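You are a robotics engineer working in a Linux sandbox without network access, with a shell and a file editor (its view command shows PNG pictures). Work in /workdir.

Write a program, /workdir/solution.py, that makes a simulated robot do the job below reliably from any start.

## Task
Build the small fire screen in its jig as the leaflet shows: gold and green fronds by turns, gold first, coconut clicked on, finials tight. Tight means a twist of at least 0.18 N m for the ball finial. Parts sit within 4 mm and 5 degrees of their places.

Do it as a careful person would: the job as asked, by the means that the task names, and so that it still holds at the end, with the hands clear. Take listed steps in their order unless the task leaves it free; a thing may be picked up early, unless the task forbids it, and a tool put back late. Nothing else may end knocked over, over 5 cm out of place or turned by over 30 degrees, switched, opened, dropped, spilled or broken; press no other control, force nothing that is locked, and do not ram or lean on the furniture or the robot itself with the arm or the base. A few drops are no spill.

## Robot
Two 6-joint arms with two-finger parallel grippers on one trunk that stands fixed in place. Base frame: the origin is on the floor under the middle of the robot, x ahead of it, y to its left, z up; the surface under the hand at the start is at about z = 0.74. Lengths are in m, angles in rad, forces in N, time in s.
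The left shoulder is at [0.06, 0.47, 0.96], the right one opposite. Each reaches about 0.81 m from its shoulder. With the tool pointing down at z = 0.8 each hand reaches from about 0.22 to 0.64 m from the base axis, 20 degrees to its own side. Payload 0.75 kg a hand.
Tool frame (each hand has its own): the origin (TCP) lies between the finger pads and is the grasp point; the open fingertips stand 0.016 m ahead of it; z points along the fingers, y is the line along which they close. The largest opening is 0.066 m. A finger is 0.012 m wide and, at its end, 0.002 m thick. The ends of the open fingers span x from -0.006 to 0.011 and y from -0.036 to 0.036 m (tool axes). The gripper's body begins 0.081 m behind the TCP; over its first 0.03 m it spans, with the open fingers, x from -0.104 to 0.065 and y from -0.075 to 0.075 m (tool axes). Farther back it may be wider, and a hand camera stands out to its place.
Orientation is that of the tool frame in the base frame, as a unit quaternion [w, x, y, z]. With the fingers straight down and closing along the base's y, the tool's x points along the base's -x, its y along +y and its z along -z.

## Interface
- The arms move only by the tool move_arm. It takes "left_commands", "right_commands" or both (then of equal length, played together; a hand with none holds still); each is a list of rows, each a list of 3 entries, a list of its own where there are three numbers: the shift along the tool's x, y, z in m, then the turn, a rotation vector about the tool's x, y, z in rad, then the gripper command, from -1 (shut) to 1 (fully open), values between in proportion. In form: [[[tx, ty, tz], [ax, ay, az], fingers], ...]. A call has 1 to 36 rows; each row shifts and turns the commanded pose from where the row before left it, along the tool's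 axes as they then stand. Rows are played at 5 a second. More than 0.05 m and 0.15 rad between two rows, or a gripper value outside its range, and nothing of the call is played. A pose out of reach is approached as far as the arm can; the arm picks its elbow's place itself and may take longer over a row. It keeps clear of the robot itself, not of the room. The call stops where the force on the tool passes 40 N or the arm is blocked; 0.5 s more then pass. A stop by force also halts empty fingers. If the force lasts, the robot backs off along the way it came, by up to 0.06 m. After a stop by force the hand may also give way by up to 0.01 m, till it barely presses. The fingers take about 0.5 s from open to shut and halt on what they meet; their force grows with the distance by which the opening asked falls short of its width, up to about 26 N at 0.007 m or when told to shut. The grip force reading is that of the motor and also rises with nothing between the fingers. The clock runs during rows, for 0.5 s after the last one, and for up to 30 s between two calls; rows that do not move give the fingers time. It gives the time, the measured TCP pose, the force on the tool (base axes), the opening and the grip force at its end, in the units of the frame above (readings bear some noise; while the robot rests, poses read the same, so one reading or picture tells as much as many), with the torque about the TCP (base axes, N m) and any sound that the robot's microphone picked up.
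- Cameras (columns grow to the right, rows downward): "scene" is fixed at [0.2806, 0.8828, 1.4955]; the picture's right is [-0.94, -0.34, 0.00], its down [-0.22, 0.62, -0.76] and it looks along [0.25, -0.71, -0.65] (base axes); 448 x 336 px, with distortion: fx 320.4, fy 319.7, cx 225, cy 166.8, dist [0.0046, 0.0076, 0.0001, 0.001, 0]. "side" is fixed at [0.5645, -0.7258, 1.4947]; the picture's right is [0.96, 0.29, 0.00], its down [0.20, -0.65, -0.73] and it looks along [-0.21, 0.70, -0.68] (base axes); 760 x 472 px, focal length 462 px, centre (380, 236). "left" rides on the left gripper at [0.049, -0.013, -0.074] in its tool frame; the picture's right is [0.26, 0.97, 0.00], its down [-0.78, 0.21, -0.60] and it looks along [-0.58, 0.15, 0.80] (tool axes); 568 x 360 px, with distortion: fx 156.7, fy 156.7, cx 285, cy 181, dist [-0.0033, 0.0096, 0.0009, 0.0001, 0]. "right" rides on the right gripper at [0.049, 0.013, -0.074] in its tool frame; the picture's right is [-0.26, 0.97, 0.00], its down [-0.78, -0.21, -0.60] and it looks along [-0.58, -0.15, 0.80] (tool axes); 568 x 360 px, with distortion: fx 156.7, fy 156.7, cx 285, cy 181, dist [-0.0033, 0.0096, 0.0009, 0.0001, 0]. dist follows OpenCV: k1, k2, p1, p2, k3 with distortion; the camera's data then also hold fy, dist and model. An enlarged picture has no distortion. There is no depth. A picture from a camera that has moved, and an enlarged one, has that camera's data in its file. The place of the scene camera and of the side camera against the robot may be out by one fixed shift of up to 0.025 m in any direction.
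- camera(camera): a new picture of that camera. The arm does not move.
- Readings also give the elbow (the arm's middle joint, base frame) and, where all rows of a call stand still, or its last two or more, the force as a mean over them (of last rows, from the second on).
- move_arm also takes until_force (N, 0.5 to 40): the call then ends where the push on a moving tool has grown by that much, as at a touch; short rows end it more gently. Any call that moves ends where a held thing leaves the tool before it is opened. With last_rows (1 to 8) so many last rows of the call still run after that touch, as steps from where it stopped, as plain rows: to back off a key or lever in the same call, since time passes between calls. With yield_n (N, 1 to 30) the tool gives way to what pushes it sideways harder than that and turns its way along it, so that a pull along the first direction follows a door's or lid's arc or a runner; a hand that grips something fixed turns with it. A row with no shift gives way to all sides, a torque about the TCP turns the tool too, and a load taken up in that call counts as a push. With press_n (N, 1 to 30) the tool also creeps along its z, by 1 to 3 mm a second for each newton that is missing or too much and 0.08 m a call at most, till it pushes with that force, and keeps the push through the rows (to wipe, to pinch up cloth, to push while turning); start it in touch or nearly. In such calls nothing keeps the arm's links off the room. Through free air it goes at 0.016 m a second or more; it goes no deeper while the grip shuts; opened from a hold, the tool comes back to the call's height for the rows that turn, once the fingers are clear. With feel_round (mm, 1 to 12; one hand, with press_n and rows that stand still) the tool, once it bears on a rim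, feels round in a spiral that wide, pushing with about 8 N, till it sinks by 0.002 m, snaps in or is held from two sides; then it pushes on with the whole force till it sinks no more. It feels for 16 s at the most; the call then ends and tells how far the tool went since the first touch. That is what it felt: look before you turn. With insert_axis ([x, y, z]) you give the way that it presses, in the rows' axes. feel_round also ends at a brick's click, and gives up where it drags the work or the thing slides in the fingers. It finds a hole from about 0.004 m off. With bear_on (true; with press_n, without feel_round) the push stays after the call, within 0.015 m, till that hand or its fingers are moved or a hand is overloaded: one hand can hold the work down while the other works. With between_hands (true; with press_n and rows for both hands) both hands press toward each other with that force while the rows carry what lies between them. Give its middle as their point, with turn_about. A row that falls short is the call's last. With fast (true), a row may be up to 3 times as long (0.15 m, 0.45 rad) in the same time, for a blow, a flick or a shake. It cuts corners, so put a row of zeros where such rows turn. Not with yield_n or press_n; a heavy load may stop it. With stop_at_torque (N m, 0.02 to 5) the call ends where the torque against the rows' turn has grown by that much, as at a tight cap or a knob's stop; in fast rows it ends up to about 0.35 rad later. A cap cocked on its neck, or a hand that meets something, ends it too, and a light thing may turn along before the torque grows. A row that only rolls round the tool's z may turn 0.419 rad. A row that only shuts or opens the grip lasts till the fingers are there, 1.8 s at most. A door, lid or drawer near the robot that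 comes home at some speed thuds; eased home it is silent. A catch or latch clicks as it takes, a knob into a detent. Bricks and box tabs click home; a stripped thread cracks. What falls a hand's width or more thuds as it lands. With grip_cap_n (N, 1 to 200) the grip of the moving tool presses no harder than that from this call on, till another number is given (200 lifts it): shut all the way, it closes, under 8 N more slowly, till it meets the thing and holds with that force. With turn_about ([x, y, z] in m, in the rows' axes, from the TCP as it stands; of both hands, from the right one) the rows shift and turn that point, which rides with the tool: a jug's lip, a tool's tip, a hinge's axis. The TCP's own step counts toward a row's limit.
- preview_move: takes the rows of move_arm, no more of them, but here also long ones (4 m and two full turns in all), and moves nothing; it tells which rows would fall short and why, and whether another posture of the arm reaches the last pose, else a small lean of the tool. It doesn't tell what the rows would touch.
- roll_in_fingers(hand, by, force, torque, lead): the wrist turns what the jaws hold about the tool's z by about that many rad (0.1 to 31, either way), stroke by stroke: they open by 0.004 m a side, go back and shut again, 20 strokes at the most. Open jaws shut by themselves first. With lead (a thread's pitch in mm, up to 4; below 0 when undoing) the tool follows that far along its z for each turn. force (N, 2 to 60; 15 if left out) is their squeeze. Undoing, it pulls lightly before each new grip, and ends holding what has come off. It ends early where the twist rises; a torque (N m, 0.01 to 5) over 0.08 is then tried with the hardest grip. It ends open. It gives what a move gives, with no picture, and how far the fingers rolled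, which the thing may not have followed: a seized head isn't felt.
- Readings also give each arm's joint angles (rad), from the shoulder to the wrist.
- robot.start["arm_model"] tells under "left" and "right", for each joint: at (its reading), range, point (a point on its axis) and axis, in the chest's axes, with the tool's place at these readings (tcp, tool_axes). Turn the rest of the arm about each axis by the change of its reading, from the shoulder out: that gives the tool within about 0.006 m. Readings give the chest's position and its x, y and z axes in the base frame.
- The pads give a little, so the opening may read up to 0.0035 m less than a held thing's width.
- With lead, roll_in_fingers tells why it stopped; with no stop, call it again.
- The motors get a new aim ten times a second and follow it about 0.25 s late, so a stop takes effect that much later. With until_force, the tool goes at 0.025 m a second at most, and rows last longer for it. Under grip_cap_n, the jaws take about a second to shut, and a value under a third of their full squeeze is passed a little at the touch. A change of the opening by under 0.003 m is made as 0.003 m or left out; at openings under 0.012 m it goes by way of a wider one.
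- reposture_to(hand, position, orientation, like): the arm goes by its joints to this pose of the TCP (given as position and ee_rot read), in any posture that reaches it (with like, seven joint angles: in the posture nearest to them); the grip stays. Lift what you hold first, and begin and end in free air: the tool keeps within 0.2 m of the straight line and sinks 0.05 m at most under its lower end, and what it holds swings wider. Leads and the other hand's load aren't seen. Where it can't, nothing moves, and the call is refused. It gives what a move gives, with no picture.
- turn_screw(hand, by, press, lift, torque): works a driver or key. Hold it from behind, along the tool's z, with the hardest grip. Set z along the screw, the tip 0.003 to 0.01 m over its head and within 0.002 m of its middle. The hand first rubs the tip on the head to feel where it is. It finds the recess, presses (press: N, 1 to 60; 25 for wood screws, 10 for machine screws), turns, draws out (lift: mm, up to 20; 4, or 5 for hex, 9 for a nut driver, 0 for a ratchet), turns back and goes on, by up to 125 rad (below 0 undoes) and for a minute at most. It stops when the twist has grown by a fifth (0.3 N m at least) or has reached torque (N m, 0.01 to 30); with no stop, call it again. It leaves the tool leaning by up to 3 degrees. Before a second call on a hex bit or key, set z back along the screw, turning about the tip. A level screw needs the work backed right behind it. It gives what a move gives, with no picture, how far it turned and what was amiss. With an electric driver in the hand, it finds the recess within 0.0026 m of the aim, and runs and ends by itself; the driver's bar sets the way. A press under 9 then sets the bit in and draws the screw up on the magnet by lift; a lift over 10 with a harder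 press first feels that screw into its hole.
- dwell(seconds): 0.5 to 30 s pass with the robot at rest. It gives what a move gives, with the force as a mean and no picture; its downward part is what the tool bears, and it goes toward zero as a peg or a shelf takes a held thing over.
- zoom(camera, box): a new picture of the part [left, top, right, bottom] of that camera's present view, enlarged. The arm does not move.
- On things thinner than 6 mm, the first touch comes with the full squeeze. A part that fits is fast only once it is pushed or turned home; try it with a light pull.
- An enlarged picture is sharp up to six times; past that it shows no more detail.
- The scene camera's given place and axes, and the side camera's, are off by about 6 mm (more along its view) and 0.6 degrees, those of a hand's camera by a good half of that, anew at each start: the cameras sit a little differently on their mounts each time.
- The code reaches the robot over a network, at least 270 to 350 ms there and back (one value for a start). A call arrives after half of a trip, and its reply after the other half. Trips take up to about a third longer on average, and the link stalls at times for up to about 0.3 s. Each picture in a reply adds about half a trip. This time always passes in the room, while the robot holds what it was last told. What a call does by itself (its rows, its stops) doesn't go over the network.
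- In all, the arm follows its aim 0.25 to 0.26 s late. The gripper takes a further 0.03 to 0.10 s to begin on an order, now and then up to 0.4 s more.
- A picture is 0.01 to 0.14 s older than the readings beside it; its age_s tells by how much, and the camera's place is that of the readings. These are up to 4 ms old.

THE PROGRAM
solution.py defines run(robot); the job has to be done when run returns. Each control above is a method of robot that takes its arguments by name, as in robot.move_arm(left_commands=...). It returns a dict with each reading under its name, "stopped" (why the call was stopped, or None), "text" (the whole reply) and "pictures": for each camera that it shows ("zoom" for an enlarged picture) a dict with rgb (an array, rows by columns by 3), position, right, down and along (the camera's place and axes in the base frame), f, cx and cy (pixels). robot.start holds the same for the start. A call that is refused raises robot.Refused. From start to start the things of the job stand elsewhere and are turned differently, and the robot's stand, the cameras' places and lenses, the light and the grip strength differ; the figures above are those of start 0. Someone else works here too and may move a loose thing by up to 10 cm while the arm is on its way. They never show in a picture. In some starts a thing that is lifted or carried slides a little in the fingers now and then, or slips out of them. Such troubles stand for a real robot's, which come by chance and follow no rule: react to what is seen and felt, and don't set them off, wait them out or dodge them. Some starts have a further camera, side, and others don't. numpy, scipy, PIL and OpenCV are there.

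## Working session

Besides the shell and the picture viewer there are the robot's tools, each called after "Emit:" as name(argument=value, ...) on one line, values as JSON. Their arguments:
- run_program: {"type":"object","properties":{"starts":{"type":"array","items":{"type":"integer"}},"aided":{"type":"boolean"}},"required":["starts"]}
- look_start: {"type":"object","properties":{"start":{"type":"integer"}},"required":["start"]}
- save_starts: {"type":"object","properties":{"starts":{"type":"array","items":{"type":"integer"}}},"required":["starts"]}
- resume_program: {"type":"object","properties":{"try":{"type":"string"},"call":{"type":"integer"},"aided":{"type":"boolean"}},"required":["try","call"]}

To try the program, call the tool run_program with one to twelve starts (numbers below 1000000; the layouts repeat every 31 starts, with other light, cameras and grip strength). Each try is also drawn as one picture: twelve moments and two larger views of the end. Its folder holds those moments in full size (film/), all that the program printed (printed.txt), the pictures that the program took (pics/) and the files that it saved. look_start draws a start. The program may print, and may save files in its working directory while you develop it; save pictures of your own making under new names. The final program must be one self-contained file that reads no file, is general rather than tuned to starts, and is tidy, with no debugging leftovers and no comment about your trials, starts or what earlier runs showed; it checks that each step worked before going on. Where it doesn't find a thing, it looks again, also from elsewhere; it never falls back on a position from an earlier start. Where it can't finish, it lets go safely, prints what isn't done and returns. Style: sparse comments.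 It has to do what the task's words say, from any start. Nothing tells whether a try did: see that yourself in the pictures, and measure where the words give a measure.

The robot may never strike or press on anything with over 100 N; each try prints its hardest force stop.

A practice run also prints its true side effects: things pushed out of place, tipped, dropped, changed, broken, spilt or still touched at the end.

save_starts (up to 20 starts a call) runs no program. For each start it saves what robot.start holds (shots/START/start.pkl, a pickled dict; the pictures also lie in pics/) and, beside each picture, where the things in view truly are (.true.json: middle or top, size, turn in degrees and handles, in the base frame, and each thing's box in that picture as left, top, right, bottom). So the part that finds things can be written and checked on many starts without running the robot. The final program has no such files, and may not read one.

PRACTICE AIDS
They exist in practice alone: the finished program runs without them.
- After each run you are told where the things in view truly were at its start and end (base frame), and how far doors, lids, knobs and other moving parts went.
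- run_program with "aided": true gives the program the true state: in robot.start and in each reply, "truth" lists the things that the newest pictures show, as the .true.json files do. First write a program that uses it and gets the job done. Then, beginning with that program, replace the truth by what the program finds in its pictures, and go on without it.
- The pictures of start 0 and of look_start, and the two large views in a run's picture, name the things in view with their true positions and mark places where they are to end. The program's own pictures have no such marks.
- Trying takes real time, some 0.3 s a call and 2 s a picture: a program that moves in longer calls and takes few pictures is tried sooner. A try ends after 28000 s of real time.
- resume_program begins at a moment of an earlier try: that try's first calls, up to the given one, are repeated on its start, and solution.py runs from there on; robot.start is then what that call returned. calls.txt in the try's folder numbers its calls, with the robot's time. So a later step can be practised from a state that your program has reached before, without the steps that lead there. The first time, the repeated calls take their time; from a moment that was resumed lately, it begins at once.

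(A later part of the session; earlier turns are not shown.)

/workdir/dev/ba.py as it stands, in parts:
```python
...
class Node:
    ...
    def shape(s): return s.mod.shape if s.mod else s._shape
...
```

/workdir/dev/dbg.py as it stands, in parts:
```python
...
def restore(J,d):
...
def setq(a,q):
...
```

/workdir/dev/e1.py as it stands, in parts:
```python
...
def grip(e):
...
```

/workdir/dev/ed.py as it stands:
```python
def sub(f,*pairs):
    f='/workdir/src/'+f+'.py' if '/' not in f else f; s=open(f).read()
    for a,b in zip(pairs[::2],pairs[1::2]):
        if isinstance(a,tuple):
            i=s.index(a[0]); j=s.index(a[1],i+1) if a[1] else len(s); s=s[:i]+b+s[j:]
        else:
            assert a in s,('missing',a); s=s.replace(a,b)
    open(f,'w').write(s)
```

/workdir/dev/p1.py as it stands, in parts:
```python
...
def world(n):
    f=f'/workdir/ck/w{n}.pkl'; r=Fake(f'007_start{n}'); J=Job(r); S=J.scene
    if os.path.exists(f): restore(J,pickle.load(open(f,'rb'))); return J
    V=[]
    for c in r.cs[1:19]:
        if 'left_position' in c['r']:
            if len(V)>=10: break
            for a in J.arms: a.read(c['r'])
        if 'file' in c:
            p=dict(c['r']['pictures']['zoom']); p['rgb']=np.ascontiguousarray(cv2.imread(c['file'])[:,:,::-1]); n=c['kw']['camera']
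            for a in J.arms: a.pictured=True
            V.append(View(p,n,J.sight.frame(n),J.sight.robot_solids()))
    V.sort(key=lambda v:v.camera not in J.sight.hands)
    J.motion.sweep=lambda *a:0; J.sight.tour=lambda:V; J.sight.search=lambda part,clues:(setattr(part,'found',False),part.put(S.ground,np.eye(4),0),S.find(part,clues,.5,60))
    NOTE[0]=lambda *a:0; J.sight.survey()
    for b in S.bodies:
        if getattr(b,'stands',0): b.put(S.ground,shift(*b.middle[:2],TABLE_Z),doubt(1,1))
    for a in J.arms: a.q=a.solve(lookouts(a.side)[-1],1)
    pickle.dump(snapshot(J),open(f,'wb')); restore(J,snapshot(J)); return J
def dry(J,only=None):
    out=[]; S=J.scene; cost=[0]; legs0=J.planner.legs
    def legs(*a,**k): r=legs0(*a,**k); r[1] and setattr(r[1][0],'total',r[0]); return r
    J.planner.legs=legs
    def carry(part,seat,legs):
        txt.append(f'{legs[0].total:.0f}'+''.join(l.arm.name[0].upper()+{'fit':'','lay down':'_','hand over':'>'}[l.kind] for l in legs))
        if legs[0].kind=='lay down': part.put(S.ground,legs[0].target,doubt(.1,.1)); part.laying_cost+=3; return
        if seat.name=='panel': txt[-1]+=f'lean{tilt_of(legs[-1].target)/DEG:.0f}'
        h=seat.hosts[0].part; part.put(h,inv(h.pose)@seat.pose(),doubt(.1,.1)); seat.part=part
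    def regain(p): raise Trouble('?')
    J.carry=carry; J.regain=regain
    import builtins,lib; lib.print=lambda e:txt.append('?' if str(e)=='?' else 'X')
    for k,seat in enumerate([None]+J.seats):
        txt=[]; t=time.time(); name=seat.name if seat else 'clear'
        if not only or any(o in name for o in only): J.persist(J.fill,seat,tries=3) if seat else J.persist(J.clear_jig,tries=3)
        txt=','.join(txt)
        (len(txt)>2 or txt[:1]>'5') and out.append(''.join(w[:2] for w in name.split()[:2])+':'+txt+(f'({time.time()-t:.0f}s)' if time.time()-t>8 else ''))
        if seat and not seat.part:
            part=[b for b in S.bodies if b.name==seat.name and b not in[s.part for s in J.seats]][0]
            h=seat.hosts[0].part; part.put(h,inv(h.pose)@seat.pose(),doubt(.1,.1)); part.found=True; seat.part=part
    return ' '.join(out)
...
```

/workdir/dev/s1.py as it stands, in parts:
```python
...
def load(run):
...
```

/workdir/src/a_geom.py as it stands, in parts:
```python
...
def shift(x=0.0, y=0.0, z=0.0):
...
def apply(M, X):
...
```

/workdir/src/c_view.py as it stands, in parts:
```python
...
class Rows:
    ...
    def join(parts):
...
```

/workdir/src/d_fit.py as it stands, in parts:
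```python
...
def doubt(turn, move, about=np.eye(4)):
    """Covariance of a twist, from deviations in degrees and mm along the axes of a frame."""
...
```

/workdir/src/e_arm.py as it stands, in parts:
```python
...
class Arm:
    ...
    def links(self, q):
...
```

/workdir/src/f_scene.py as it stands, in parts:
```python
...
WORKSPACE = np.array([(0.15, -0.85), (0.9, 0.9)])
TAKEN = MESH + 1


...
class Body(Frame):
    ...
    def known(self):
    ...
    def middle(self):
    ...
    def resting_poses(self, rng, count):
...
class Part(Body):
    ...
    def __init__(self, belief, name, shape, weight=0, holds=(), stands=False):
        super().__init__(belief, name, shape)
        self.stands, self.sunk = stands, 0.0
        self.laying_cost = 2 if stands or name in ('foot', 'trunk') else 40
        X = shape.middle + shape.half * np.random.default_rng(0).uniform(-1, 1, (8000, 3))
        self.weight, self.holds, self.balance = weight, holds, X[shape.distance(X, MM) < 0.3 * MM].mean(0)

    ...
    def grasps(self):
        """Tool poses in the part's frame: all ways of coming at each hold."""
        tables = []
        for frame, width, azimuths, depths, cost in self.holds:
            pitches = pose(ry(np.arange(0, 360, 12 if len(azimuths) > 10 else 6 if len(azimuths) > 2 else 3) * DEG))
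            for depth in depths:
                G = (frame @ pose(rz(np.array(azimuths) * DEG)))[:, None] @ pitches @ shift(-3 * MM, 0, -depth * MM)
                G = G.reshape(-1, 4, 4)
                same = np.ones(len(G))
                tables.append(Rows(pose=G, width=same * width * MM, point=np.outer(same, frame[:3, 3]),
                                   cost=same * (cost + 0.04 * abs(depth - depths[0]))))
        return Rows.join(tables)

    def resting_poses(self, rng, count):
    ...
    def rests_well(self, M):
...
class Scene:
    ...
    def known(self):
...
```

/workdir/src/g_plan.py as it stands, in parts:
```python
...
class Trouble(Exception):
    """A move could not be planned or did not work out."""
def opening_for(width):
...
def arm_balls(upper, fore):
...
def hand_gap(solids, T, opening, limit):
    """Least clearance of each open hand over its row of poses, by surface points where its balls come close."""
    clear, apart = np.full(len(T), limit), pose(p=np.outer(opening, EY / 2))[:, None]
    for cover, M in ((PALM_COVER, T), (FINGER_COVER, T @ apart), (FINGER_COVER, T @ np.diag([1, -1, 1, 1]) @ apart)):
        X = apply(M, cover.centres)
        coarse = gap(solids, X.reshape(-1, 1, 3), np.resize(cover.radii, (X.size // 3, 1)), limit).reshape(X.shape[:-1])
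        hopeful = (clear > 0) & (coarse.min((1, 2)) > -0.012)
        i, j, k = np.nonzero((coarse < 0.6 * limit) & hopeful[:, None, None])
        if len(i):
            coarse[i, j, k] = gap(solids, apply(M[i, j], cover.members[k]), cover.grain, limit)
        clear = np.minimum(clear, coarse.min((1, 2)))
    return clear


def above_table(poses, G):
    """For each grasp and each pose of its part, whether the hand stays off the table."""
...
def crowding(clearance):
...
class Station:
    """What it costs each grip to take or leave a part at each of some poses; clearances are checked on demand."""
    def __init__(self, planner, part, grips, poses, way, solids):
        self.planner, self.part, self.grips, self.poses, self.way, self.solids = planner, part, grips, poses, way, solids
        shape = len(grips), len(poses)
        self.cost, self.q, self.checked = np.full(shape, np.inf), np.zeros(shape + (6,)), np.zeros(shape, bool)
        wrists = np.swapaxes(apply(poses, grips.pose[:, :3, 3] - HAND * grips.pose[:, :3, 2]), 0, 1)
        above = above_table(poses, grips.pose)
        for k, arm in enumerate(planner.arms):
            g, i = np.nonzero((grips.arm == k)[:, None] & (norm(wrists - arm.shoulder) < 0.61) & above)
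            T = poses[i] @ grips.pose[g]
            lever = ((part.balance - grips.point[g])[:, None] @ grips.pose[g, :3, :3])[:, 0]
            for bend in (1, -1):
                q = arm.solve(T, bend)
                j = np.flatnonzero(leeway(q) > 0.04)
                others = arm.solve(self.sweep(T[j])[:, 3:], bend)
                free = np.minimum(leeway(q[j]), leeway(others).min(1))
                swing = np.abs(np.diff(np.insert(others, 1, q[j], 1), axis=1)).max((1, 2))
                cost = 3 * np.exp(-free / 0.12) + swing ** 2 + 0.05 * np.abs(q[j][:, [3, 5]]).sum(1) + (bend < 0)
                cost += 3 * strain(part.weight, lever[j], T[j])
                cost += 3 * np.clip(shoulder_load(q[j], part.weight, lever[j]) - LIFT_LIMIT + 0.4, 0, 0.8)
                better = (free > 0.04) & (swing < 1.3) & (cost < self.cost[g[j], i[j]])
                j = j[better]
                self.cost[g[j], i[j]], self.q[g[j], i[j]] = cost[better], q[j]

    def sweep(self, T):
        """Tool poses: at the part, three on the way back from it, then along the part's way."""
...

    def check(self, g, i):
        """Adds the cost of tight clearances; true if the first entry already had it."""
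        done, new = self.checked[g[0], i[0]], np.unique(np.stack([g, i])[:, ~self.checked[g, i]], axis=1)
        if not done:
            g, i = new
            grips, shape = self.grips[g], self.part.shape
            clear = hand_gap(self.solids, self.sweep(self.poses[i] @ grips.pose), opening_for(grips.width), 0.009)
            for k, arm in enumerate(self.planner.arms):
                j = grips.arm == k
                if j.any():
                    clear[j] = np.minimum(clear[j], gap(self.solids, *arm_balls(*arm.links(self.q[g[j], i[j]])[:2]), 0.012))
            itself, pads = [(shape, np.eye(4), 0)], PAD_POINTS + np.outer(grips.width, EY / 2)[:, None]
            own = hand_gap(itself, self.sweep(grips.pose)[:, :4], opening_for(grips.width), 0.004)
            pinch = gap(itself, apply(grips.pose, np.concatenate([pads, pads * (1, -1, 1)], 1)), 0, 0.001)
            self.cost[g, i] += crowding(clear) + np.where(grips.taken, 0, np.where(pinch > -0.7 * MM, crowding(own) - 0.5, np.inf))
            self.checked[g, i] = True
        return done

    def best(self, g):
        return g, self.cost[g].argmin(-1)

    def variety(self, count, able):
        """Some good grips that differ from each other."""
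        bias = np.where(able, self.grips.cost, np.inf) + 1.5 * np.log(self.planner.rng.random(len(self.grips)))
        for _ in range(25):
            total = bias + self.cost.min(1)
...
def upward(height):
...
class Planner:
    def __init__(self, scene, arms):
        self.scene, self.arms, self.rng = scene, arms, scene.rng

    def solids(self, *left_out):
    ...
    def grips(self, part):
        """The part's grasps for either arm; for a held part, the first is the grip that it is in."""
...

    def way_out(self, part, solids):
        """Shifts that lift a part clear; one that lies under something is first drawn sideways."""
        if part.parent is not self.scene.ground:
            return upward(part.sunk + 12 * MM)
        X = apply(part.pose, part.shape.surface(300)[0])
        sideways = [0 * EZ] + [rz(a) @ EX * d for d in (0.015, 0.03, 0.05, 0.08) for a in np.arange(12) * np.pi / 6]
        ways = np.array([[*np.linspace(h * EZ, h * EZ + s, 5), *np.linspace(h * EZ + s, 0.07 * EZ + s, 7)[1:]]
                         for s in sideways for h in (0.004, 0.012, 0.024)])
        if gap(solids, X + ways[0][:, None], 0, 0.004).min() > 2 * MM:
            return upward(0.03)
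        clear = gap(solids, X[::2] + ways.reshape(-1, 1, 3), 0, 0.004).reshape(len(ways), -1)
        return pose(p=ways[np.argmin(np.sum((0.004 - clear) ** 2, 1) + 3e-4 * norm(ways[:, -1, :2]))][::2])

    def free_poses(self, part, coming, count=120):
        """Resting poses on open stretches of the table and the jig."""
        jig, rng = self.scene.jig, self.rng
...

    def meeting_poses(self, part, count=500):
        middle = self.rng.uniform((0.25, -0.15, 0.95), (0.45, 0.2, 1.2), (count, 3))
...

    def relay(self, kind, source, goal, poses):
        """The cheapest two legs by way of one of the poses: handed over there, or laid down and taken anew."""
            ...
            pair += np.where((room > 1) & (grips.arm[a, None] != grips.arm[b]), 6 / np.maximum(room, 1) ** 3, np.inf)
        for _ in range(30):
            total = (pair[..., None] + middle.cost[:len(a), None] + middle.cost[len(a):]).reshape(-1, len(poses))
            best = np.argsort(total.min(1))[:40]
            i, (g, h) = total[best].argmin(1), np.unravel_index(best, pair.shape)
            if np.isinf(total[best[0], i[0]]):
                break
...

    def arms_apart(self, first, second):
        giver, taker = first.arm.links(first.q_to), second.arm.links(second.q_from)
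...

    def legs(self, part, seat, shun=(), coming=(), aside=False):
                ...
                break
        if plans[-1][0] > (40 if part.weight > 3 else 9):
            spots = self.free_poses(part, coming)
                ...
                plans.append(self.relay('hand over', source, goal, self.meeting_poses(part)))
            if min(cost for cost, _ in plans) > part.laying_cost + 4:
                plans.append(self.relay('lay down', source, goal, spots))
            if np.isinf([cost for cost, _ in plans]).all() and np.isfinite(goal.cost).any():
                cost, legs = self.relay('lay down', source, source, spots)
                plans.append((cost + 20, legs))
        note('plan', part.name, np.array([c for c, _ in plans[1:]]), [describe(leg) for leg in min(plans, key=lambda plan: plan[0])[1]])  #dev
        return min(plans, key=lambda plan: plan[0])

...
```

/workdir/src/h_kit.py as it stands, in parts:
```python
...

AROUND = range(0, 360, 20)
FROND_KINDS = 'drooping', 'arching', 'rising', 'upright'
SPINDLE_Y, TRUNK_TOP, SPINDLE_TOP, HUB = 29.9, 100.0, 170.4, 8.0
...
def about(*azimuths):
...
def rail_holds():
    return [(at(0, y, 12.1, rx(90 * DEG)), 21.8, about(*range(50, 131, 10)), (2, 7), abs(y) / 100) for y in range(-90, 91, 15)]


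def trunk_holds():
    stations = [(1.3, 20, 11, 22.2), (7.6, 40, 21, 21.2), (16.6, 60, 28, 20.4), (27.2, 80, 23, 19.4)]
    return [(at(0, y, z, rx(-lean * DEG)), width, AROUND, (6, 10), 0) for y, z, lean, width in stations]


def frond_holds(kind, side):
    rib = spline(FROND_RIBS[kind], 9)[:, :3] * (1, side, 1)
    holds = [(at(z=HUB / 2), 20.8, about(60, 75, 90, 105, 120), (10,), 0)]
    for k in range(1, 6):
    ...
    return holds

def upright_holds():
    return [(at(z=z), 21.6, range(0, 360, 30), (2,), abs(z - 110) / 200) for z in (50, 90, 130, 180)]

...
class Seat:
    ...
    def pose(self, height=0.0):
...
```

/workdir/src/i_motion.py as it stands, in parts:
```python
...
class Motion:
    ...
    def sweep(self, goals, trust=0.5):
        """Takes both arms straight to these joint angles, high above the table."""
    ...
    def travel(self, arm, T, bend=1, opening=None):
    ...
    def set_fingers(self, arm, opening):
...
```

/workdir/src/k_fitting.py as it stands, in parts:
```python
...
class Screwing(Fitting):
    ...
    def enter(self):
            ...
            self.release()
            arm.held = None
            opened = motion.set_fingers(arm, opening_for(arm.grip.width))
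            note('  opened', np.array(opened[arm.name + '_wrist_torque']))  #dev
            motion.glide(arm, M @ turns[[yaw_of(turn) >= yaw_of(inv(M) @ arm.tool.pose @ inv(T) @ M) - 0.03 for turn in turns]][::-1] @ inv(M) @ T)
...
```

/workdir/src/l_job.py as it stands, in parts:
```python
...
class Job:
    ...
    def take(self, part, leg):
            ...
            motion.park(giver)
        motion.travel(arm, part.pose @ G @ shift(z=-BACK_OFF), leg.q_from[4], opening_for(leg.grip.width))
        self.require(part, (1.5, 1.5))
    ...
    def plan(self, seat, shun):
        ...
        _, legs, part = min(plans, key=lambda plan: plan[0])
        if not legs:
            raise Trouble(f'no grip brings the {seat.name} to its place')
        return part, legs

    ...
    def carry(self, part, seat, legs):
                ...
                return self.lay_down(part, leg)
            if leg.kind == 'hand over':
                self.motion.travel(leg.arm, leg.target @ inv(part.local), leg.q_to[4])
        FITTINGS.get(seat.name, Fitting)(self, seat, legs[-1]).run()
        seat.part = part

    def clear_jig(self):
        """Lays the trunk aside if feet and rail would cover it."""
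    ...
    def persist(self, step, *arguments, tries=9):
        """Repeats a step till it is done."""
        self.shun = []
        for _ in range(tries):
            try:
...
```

View /workdir/v/a.png

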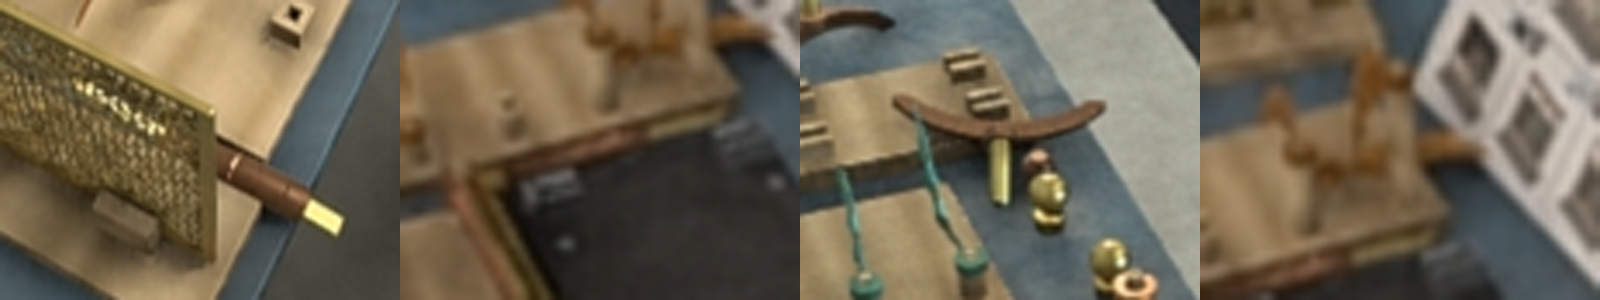

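```bash
cd /workdir/src; cat > /tmp/e.py <<'E'
from ed import sub
sub('h_kit',('def trunk_holds','def frond_holds'),'''def trunk_holds():
    stations = [(0, 8, 2, 22.5), (1.3, 20, 11, 22.2), (7.6, 40, 21, 21.2), (16.6, 60, 28, 20.4), (27.2, 80, 23, 19.4)]
    return [*[(at(0, y, z, rx(-lean * DEG)), width, AROUND, (4, 10), 0) for y, z, lean, width in stations],
            *[(at(0, SPINDLE_Y, z), 7.2, about(0, 15, 75, 90, 105, 165), (10,), 2) for z in (108, 125)]]


''',"holds = [(at(z=HUB / 2), 20.8, about(60, 75, 90, 105, 120), (10,), 0)]","holds = [(at(z=HUB / 2), 20.8, about(*range(50, 131, 10)), (10,), 0), (at(z=HUB / 2, R=rx(90 * DEG)), HUB, (0, 180), (8, 13), 2)]")
sub('f_scene','12 if len(azimuths) > 10 else 6','12 if azimuths is AROUND else 6')
sub('f_scene','TAKEN = MESH + 1','TAKEN = MESH + 1\nAROUND = range(0, 360, 20)')
sub('h_kit','AROUND = range(0, 360, 20)\n','',"range(0, 360, 30), (2,)","AROUND, (2,)","about(*range(50, 131, 10)), (2, 7), abs(y) / 100) for y in range(-90, 91, 15)]","about(*range(54, 127, 12)), (2, 7), abs(y) / 100) for y in range(-75, 76, 15)]")
sub('g_plan',
"self.sweep(self.poses[i] @ grips.pose), opening_for(grips.width), 0.009)","self.sweep(self.poses[i] @ grips.pose), grips.width + 7 * MM, 0.011)",
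"self.cost[g, i] += crowding(clear) + np.where(grips.taken, 0, np.where(pinch > -0.7 * MM, crowding(own) - 0.5, np.inf))",
"""self.cost[g, i] += crowding(0.7 * (clear + self.planner.daring))
            self.cost[g, i] += np.where(grips.taken, 0, np.where(pinch > -0.7 * MM, crowding(own) - 0.5, np.inf))""",
"hopeful = (clear > 0) & (coarse.min((1, 2)) > -0.012)","hopeful = (clear > -3 * MM) & (coarse.min((1, 2)) > -0.013)",
"self.scene, self.arms, self.rng = scene, arms, scene.rng","self.scene, self.arms, self.rng, self.daring = scene, arms, scene.rng, 0.0",
"    def way_out(self",'''    def opening(self, part, T, width):
        """As wide an opening as there is room for round a part."""
        openings, poses = np.linspace(opening_for(width), width + 7 * MM, 3), [T @ shift(z=-k * BACK_OFF) for k in (0, 0.3)]
        clear = hand_gap(self.solids(part), np.array([poses] * 3), openings, 0.009)
        return openings[np.argmax(np.minimum(clear, (openings - width) / 2) + 0.1 * openings)]

    def way_out(self''',
('    def free_poses','    def meeting_poses'),'''    def free_poses(self, part, coming, count=200):
        """Resting poses on open stretches of the table, the jig and the racks."""
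        jig, rng = self.scene.jig, self.rng
        M = part.resting_poses(rng, 4000)
        M = M[part.rests_well(M)]
        M[:, :2, 3] = jig.pose[:2, 3] + rng.triangular((-0.3, -0.6), (-0.2, -0.1), (0.15, 0.6), (len(M), 2))
        M[:, :2, 3] -= M[:, :2, :3] @ part.shape.middle
        X = apply(M, part.dots)
        local, floor = apply(inv(jig.pose), X), np.full(len(M), TABLE_Z)
        inside = ((local[..., 0] > -0.26) & (np.abs(local[..., 1]) < 0.6)).all(1)
        for board in self.scene.known():
            if board is jig or 'rack' in board.name:
                local, low, high = apply(inv(board.pose), X)[..., :2], board.shape.low[0], board.shape.high[0]
                floor[((local > low[:2] + 5 * MM) & (local < high[:2] - 5 * MM)).all((1, 2))] += high[2]
        M[:, 2, 3] = floor - (M[:, 2, :3] @ part.shape.corners.T).min(1)
        X = apply(M, part.dots)
        raised = np.concatenate([X[..., :2], np.maximum(X[..., 2:], floor[:, None, None] + 0.018)], -1)
        clear = np.minimum(gap(self.solids(part), raised, 0, 0.02), gap(coming, X, 0.04, 0.02))
        return M[inside & (clear > 0.015)][:count]

''',
'''                cost, legs = self.relay('lay down', source, source, spots)
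                plans.append((cost + 20, legs))
''','''                plans.append(self.detour(source, spots))
''',
'''            if min(cost for cost, _ in plans) > part.laying_cost + 4:
''','''            if min(cost for cost, _ in plans) > part.laying_cost + 4 < np.inf:
''',
"if plans[-1][0] > (40 if part.weight > 3 else 9):","if plans[-1][0] > (60 if part.weight > 3 else 9):",
"    def arms_apart(self",'''    def detour(self, source, spots):
        """A first step where two legs do not suffice: the part is laid down in the open or passed to the other hand."""
        part = source.part
        if np.isfinite(part.laying_cost):
            cost, legs = self.relay('lay down', source, source, spots)
        else:
            anywhere = Station(self, part, source.grips, self.meeting_poses(part, 20), upward(0.01), source.solids)
            cost, legs = self.relay('hand over', source, anywhere, self.meeting_poses(part))
        for leg in legs[1:]:
            leg.kind = 'keep'
        return cost + 20, legs

    def arms_apart(self''')
sub('f_scene',"('foot', 'trunk') else 40","('foot', 'trunk') else np.inf")
sub('l_job',"""            if leg.kind == 'hand over':
                self.motion.travel(leg.arm, leg.target @ inv(part.local), leg.q_to[4])
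        FITTINGS.get(seat.name, Fitting)(self, seat, legs[-1]).run()
        seat.part = part
""","""            if leg.kind == 'hand over':
                self.motion.travel(leg.arm, leg.target @ inv(part.local), leg.q_to[4])
            if leg.kind == 'fit':
                FITTINGS.get(seat.name, Fitting)(self, seat, leg).run()
                seat.part = part
""","leg.q_from[4], opening_for(leg.grip.width))","leg.q_from[4], self.planner.opening(part, planned @ G, leg.grip.width))",
"""        arm.held = None
        self.motion.set_fingers(arm, opening_for(arm.grip.width))
""","""        part, arm.held = arm.held, None
        self.motion.set_fingers(arm, self.planner.opening(part, arm.tool.pose, arm.grip.width))
""","""        if not legs:
            raise Trouble(f'no grip""","""        if not legs:
            self.planner.daring = min(self.planner.daring + MM, 3 * MM)
            raise Trouble(f'no grip""","""        self.shun = []
        for _""","""        self.shun, self.planner.daring = [], 0.0
        for _""")
sub('/workdir/dev/p1.py',"'hand over':'>'}","'hand over':'>','keep':'k'}","        if seat.name=='panel'","""        for a in J.arms: a.held=None
        if legs[-1].kind=='keep':
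            a=legs[-1].arm; setq(a,legs[-1].q_from); a.held,a.grip=part,legs[-1].grip; part.put(a.tool,inv(a.grip.pose),doubt(.1,.1)); return
        if seat.name=='panel'""","tries=3) if","tries=4) if","        txt=','.join(txt)","        txt=','.join(txt)\n        for a in J.arms: a.held=None")
sub('/workdir/dev/p1.py',"    if os.path.exists(f): restore(J,pickle.load(open(f,'rb'))); return J","""    if os.path.exists(f):
        restore(J,pickle.load(open(f,'rb'))); c=S.bodies[-1]
        if not c.found: c.put(S.ground,S.jig.pose@shift(-.25,-.36),doubt(1,1)); c.found=True
        return J""")
E
PYTHONPATH=../dev python /tmp/e.py; cd ../dev; cat > dry <<'E'
#!/bin/bash
cd /workdir/dev; python p1.py 31 32 33 34 35 36 "$@" > /tmp/o1 2>&1 & python p1.py 37 38 39 40 41 42 "$@" >/tmp/o2 2>&1; wait; cat /tmp/o1 /tmp/o2 | tail -30
E
chmod +x dry; ./dry
```

```text
31 [0.54 0.12] fo:14R>L tr:12L>R argr:11R>L co:7R_L,3L(31s) up:7R>L pa:4Llean0 71
32 [0.59 0.02] fo:10R>L sora:26L tr:7L_R,3R argo:11L>R rigo:12L>R upgo:13L>R co:25R_Rk,27R_Rk,X,5R(81s) up:7R>L pa:50Llean9 plra:21L fi:5R_L,2L 125
33 [0.54 0.01] fo:15R>L tr:10L>R upgo:12L>R co:25R_Rk,X,5R(60s) up:7R>L pa:23Llean2 plra:14L fi:4R_L,1L 104
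34 [0.53 0.1 ] fo:35R_Rk,21L_L,6L(12s) tr:9L>R co:7R_L,3L(29s) up:7R>L pa:5Llean0 71
35 [0.59 0.05] cl:31L_Lk fo:12R>L tr:9L>R argr:12R>L rigo:6L rigr:6R upgo:17L>R co:X,6R(26s) up:7R>L pa:27Llean5 plra:13L 59
36 [0.54 0.11] fo:17R_L,8L tr:12L>R upgo:7L co:7R_L,4L(30s) up:7R>L pa:4Llean0 63
37 [0.54 0.12] cl:29L_Lk fo:12R>L fo:6R tr:9L>R co:7R_L,3L(33s) up:7R>L pa:3Llean0 68
38 [0.54 0.16] cl:29L_Lk fo:10R>L tr:9L>R drgr:6R argr:11R co:6R_L,4L(29s) up:7R>L pa:2Llean0 65
39 [0.54 0.11] cl:51L_Lk(10s) fo:13R>L fo:X,45R_Rk,50R_Rk,18L>R tr:10L>R argr:11R>L co:7R_L,3L(32s) up:7R>L pa:4Llean0 85
40 [0.54 0.22] cl:28L_Lk fo:X,16R>L tr:11L>R drgr:32R>Lk,10L>R argr:11R>L up:7R>L pa:2Llean0 44
41 [0.58 0.11] fo:12R>L fo:22R>L tr:X,X,X,X(12s) drgr:6R argr:12R>L rigo:X,34L>Rk,13R>L(14s) upgo:7L upgr:6R co:9R_L,5L(27s) up:7R>L pa:11Llean2 plra:8L 99
42 [0.54 0.11] fo:11R>L tr:9L>R argr:11R>L co:6R_L,3L(33s) up:7R>L pa:3Llean0 69
```

```bash
cd /workdir/src; cat > /tmp/e.py <<'E'
from ed import sub
sub('g_plan',
'''        above = above_table(poses, grips.pose)
''','''        above, mark = above_table(poses, grips.pose), np.zeros(shape)
''',
'''            for bend in (1, -1):
''','''            mark[g, i] = np.sum(T * np.sqrt(np.arange(2, 18)).reshape(4, 4), (1, 2)) + k
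            for bend in (1, -1):
''',
'''cost[better], q[j]
''','''cost[better], q[j]
        self.twin = np.unique(mark.round(8), return_inverse=True)[1].reshape(shape)
''',
('    def check(self, g, i)','    def best(self'),'''    def check(self, g, i):
        """Adds the cost of tight clearances, also to entries with the same tool pose; true if the first had it already."""
        done, new = self.checked[g[0], i[0]], ~self.checked[g, i] & np.isfinite(self.cost[g, i])
        if new.any():
            twins, first = np.unique(self.twin[g[new], i[new]], return_index=True)
            g, i = g[new][first], i[new][first]
            grips, extra = self.grips[g], np.zeros(self.twin.max() + 1)
            clear = hand_gap(self.solids, self.sweep(self.poses[i] @ grips.pose), grips.width + 7 * MM, 0.011)
            for k, arm in enumerate(self.planner.arms):
                j = grips.arm == k
                if j.any():
                    clear[j] = np.minimum(clear[j], gap(self.solids, *arm_balls(*arm.links(self.q[g[j], i[j]])[:2]), 0.012))
            itself, pads = [(self.part.shape, np.eye(4), 0)], PAD_POINTS + np.outer(grips.width, EY / 2)[:, None]
            own = hand_gap(itself, self.sweep(grips.pose)[:, :4], opening_for(grips.width), 0.004)
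            pinch = gap(itself, apply(grips.pose, np.concatenate([pads, pads * (1, -1, 1)], 1)), 0, 0.001)
            extra[twins] = crowding(0.7 * (clear + self.planner.daring))
            extra[twins] += np.where(grips.taken, 0, np.where(pinch > -0.7 * MM, crowding(own) - 0.5, np.inf))
            self.cost += extra[self.twin]
            self.checked |= extra[self.twin] > 0
        return done

    def guarded(self, doubt):
        return self.cost + doubt * ~self.checked

''',
'''        for _ in range(30):
            total = (pair[..., None] + middle.cost[:len(a), None] + middle.cost[len(a):]).reshape(-1, len(poses))
            best = np.argsort(total.min(1))[:40]
            i, (g, h) = total[best].argmin(1), np.unravel_index(best, pair.shape)
''','''        for k in range(30):
            cost = middle.guarded(0.03 * k * k).astype(np.float32)
            total = np.float32(pair + 0.03 * k * k * doubtful)[..., None] + cost[:len(a), None] + cost[len(a):]
            total = total.reshape(-1, len(poses))
            best, i = np.argsort(total.min(1))[:25], np.argsort(total.min(0))[:25]
            best, i = np.append(best, total[:, i].argmin(0)), np.append(total[best].argmin(1), i)
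            g, h = np.unravel_index(best, pair.shape)
''')
E
PYTHONPATH=../dev python /tmp/e.py; cd ../dev; ./dry;  python p4.py 41:3 41:0 | sed -E 's/ +/ /g;s/\[ /[/g'; python -m cProfile -s tottime p1.py 31 coco | head -16 | cut -c1-150
```

```text
31 [0.54 0.12] fo:14R>L tr:12L>R argr:11R>L co:7R_L,3L up:7R>L pa:4Llean0 37
32 [0.59 0.02] fo:10R>L sora:26L tr:7L_R,3R argo:11L>R rigo:12L>R upgo:13L>R co:25R_Rk,27R_Rk,31R_Rk,34R_Rk(12s) up:7R>L pa:50Llean9 plra:21L fi:5R_L,2L 43
33 [0.54 0.01] fo:15R>L tr:10L>R upgo:12L>R co:25R_Rk,28R_Rk,31R_Rk,34R_Rk(14s) up:7R>L pa:23Llean2 plra:14L fi:4R_L,1L 51
34 [0.53 0.1 ] fo:35R_Rk,21L_L,6L(11s) tr:9L>R co:7R_L,3L up:7R>L pa:5Llean0 40
35 [0.59 0.05] cl:31L_Lk fo:12R>L tr:9L>R argr:12R>L rigo:6L rigr:6R upgo:17L>R co:25R_Rk,28R_Rk,31R_Rk,34R_Rk(12s) up:7R>L pa:27Llean5 plra:13L 42
36 [0.54 0.11] fo:17R_L,8L tr:12L>R upgo:7L co:7R_L,4L up:7R>L pa:4Llean0 30
37 [0.54 0.12] cl:29L_Lk fo:12R>L fo:6R tr:9L>R co:7R_L,3L up:7R>L pa:3Llean0 32
38 [0.54 0.16] cl:29L_Lk fo:10R>L tr:9L>R drgr:6R argr:11R co:7R_L,3L up:7R>L pa:2Llean0 32
39 [0.54 0.11] cl:51L_Lk(10s) fo:13R>L fo:X,45R_Rk,50R_Rk,18L>R tr:10L>R argr:11R>L co:7R_L,3L up:7R>L pa:4Llean0 54
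40 [0.54 0.22] cl:28L_Lk fo:X,16R>L(9s) tr:11L>R drgr:32R>Lk,10L>R argr:11R>L up:7R>L pa:2Llean0 43
41 [0.58 0.11] fo:12R>L fo:22R>L tr:X,X,X,X(12s) drgr:6R argr:12R>L rigo:X,34L>Rk,13R>L(14s) upgo:7L upgr:6R co:10R_L,6L up:7R>L pa:11Llean2 plra:8L 69
42 [0.54 0.11] fo:11R>L tr:9L>R argr:11R>L co:7R_L,3L up:7R>L pa:3Llean0 33
== 41 trunk mid [-18. 204. 9.] y [0.28 -0.42 0.86] z [0.96 0.13 -0.25]
src[0. 0. 70.] L reach 545 ok 0 / 545 {'rail rack': 79, 'jig': 182, 'socketed rail': 79, 'plain rail': 26, 'gold rack': 293, 'drooping gold frond': 44, 'arching gold frond': 122, 'rising gold frond': 14, 'upright gold frond': 86, 'foot': 125, 'room': 226}
src[0. 0. 70.] R unreachable
goal L reach 1217 ok 629 / 1217 | 0.6 at [0 17 60] z [0.11 -0.89 -0.44] lee 0.39 | 0.7 at [0 8 40] z [0.87 -0.17 -0.47] lee 0.42 
goal R reach 527 ok 358 / 527 | 0.7 at [0 8 40] z [0.43 0.52 -0.74] lee 0.31 | 0.8 at [0 8 40] z [0.66 0.34 -0.67] lee 0.31 
== 41 foot mid [-171. -591. 11.] y [-0.05 0.12 -0.99] z [-0.83 -0.56 -0.02]
src[0. 0. 30.] L unreachable
src[0. 0. 30.] R reach 237 ok 56 / 237 | 5.0 at [0 0 70] z [-0.04 -0.09 -1. ] lee 0.46 | 5.2 at [0 0 70] z [-0.21 -0.2 -0.96] lee 0.69 
== 41 foot mid [-102. -429. 54.] y [0.33 -0.94 0.01] z [0.13 0.05 0.99]
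src[0. 0. 30.] L unreachable
src[0. 0. 30.] R reach 1002 ok 563 / 1002 | 0.4 at [0 0 70] z [0.07 0.02 -1. ] lee 0.70 | 0.4 at [0 0 70] z [-0.13 -0.05 -0.99] lee 0.58 
goal L reach 1324 ok 770 / 1324 | 0.5 at [0 0 70] z [0.21 0. -0.98] lee 0.46 | 0.5 at [0 0 70] z [0.21 0. -0.98] lee 0.46 
goal R unreachable
plan coconut [ inf 6.72] ['lay down right at [0, 0, 15] tilt 1>1 lee 0.45 0.42 q4 0.7 1.1', 'fit left at [0, 0, 15] tilt 36>36 lee 0.38 0.21 q4 0.7 1.
plan coconut [2.92] ['fit left at [0, 0, 15] tilt 36>36 lee 0.38 0.21 q4 0.7 1.4']
31 [0.54 0.12] co:7R_L,3L 5
         1160655 function calls (1142829 primitive calls) in 5.474 seconds

   Ordered by: internal time

   ncalls  tottime  percall  cumtime  percall filename:lineno(function)
     3759    2.495    0.001    3.801    0.001 a_geom.py:263(distance)
    46893    1.280    0.000    1.280    0.000 {method 'reduce' of 'numpy.ufunc' objects}
      762    0.266    0.000    4.448    0.006 g_plan.py:33(gap)
    11664    0.214    0.000    0.214    0.000 {method 'nonzero' of 'numpy.ndarray' objects}
    15932    0.156    0.000    0.159    0.000 a_geom.py:86(apply)
     5014    0.043    0.000    0.307    0.000 a_geom.py:22(norm)
     1291    0.037    0.000    0.039    0.000 a_geom.py:47(axis_rot)
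       48    0.034    0.001    0.067    0.001 e_arm.py:37(arm_angles)
```

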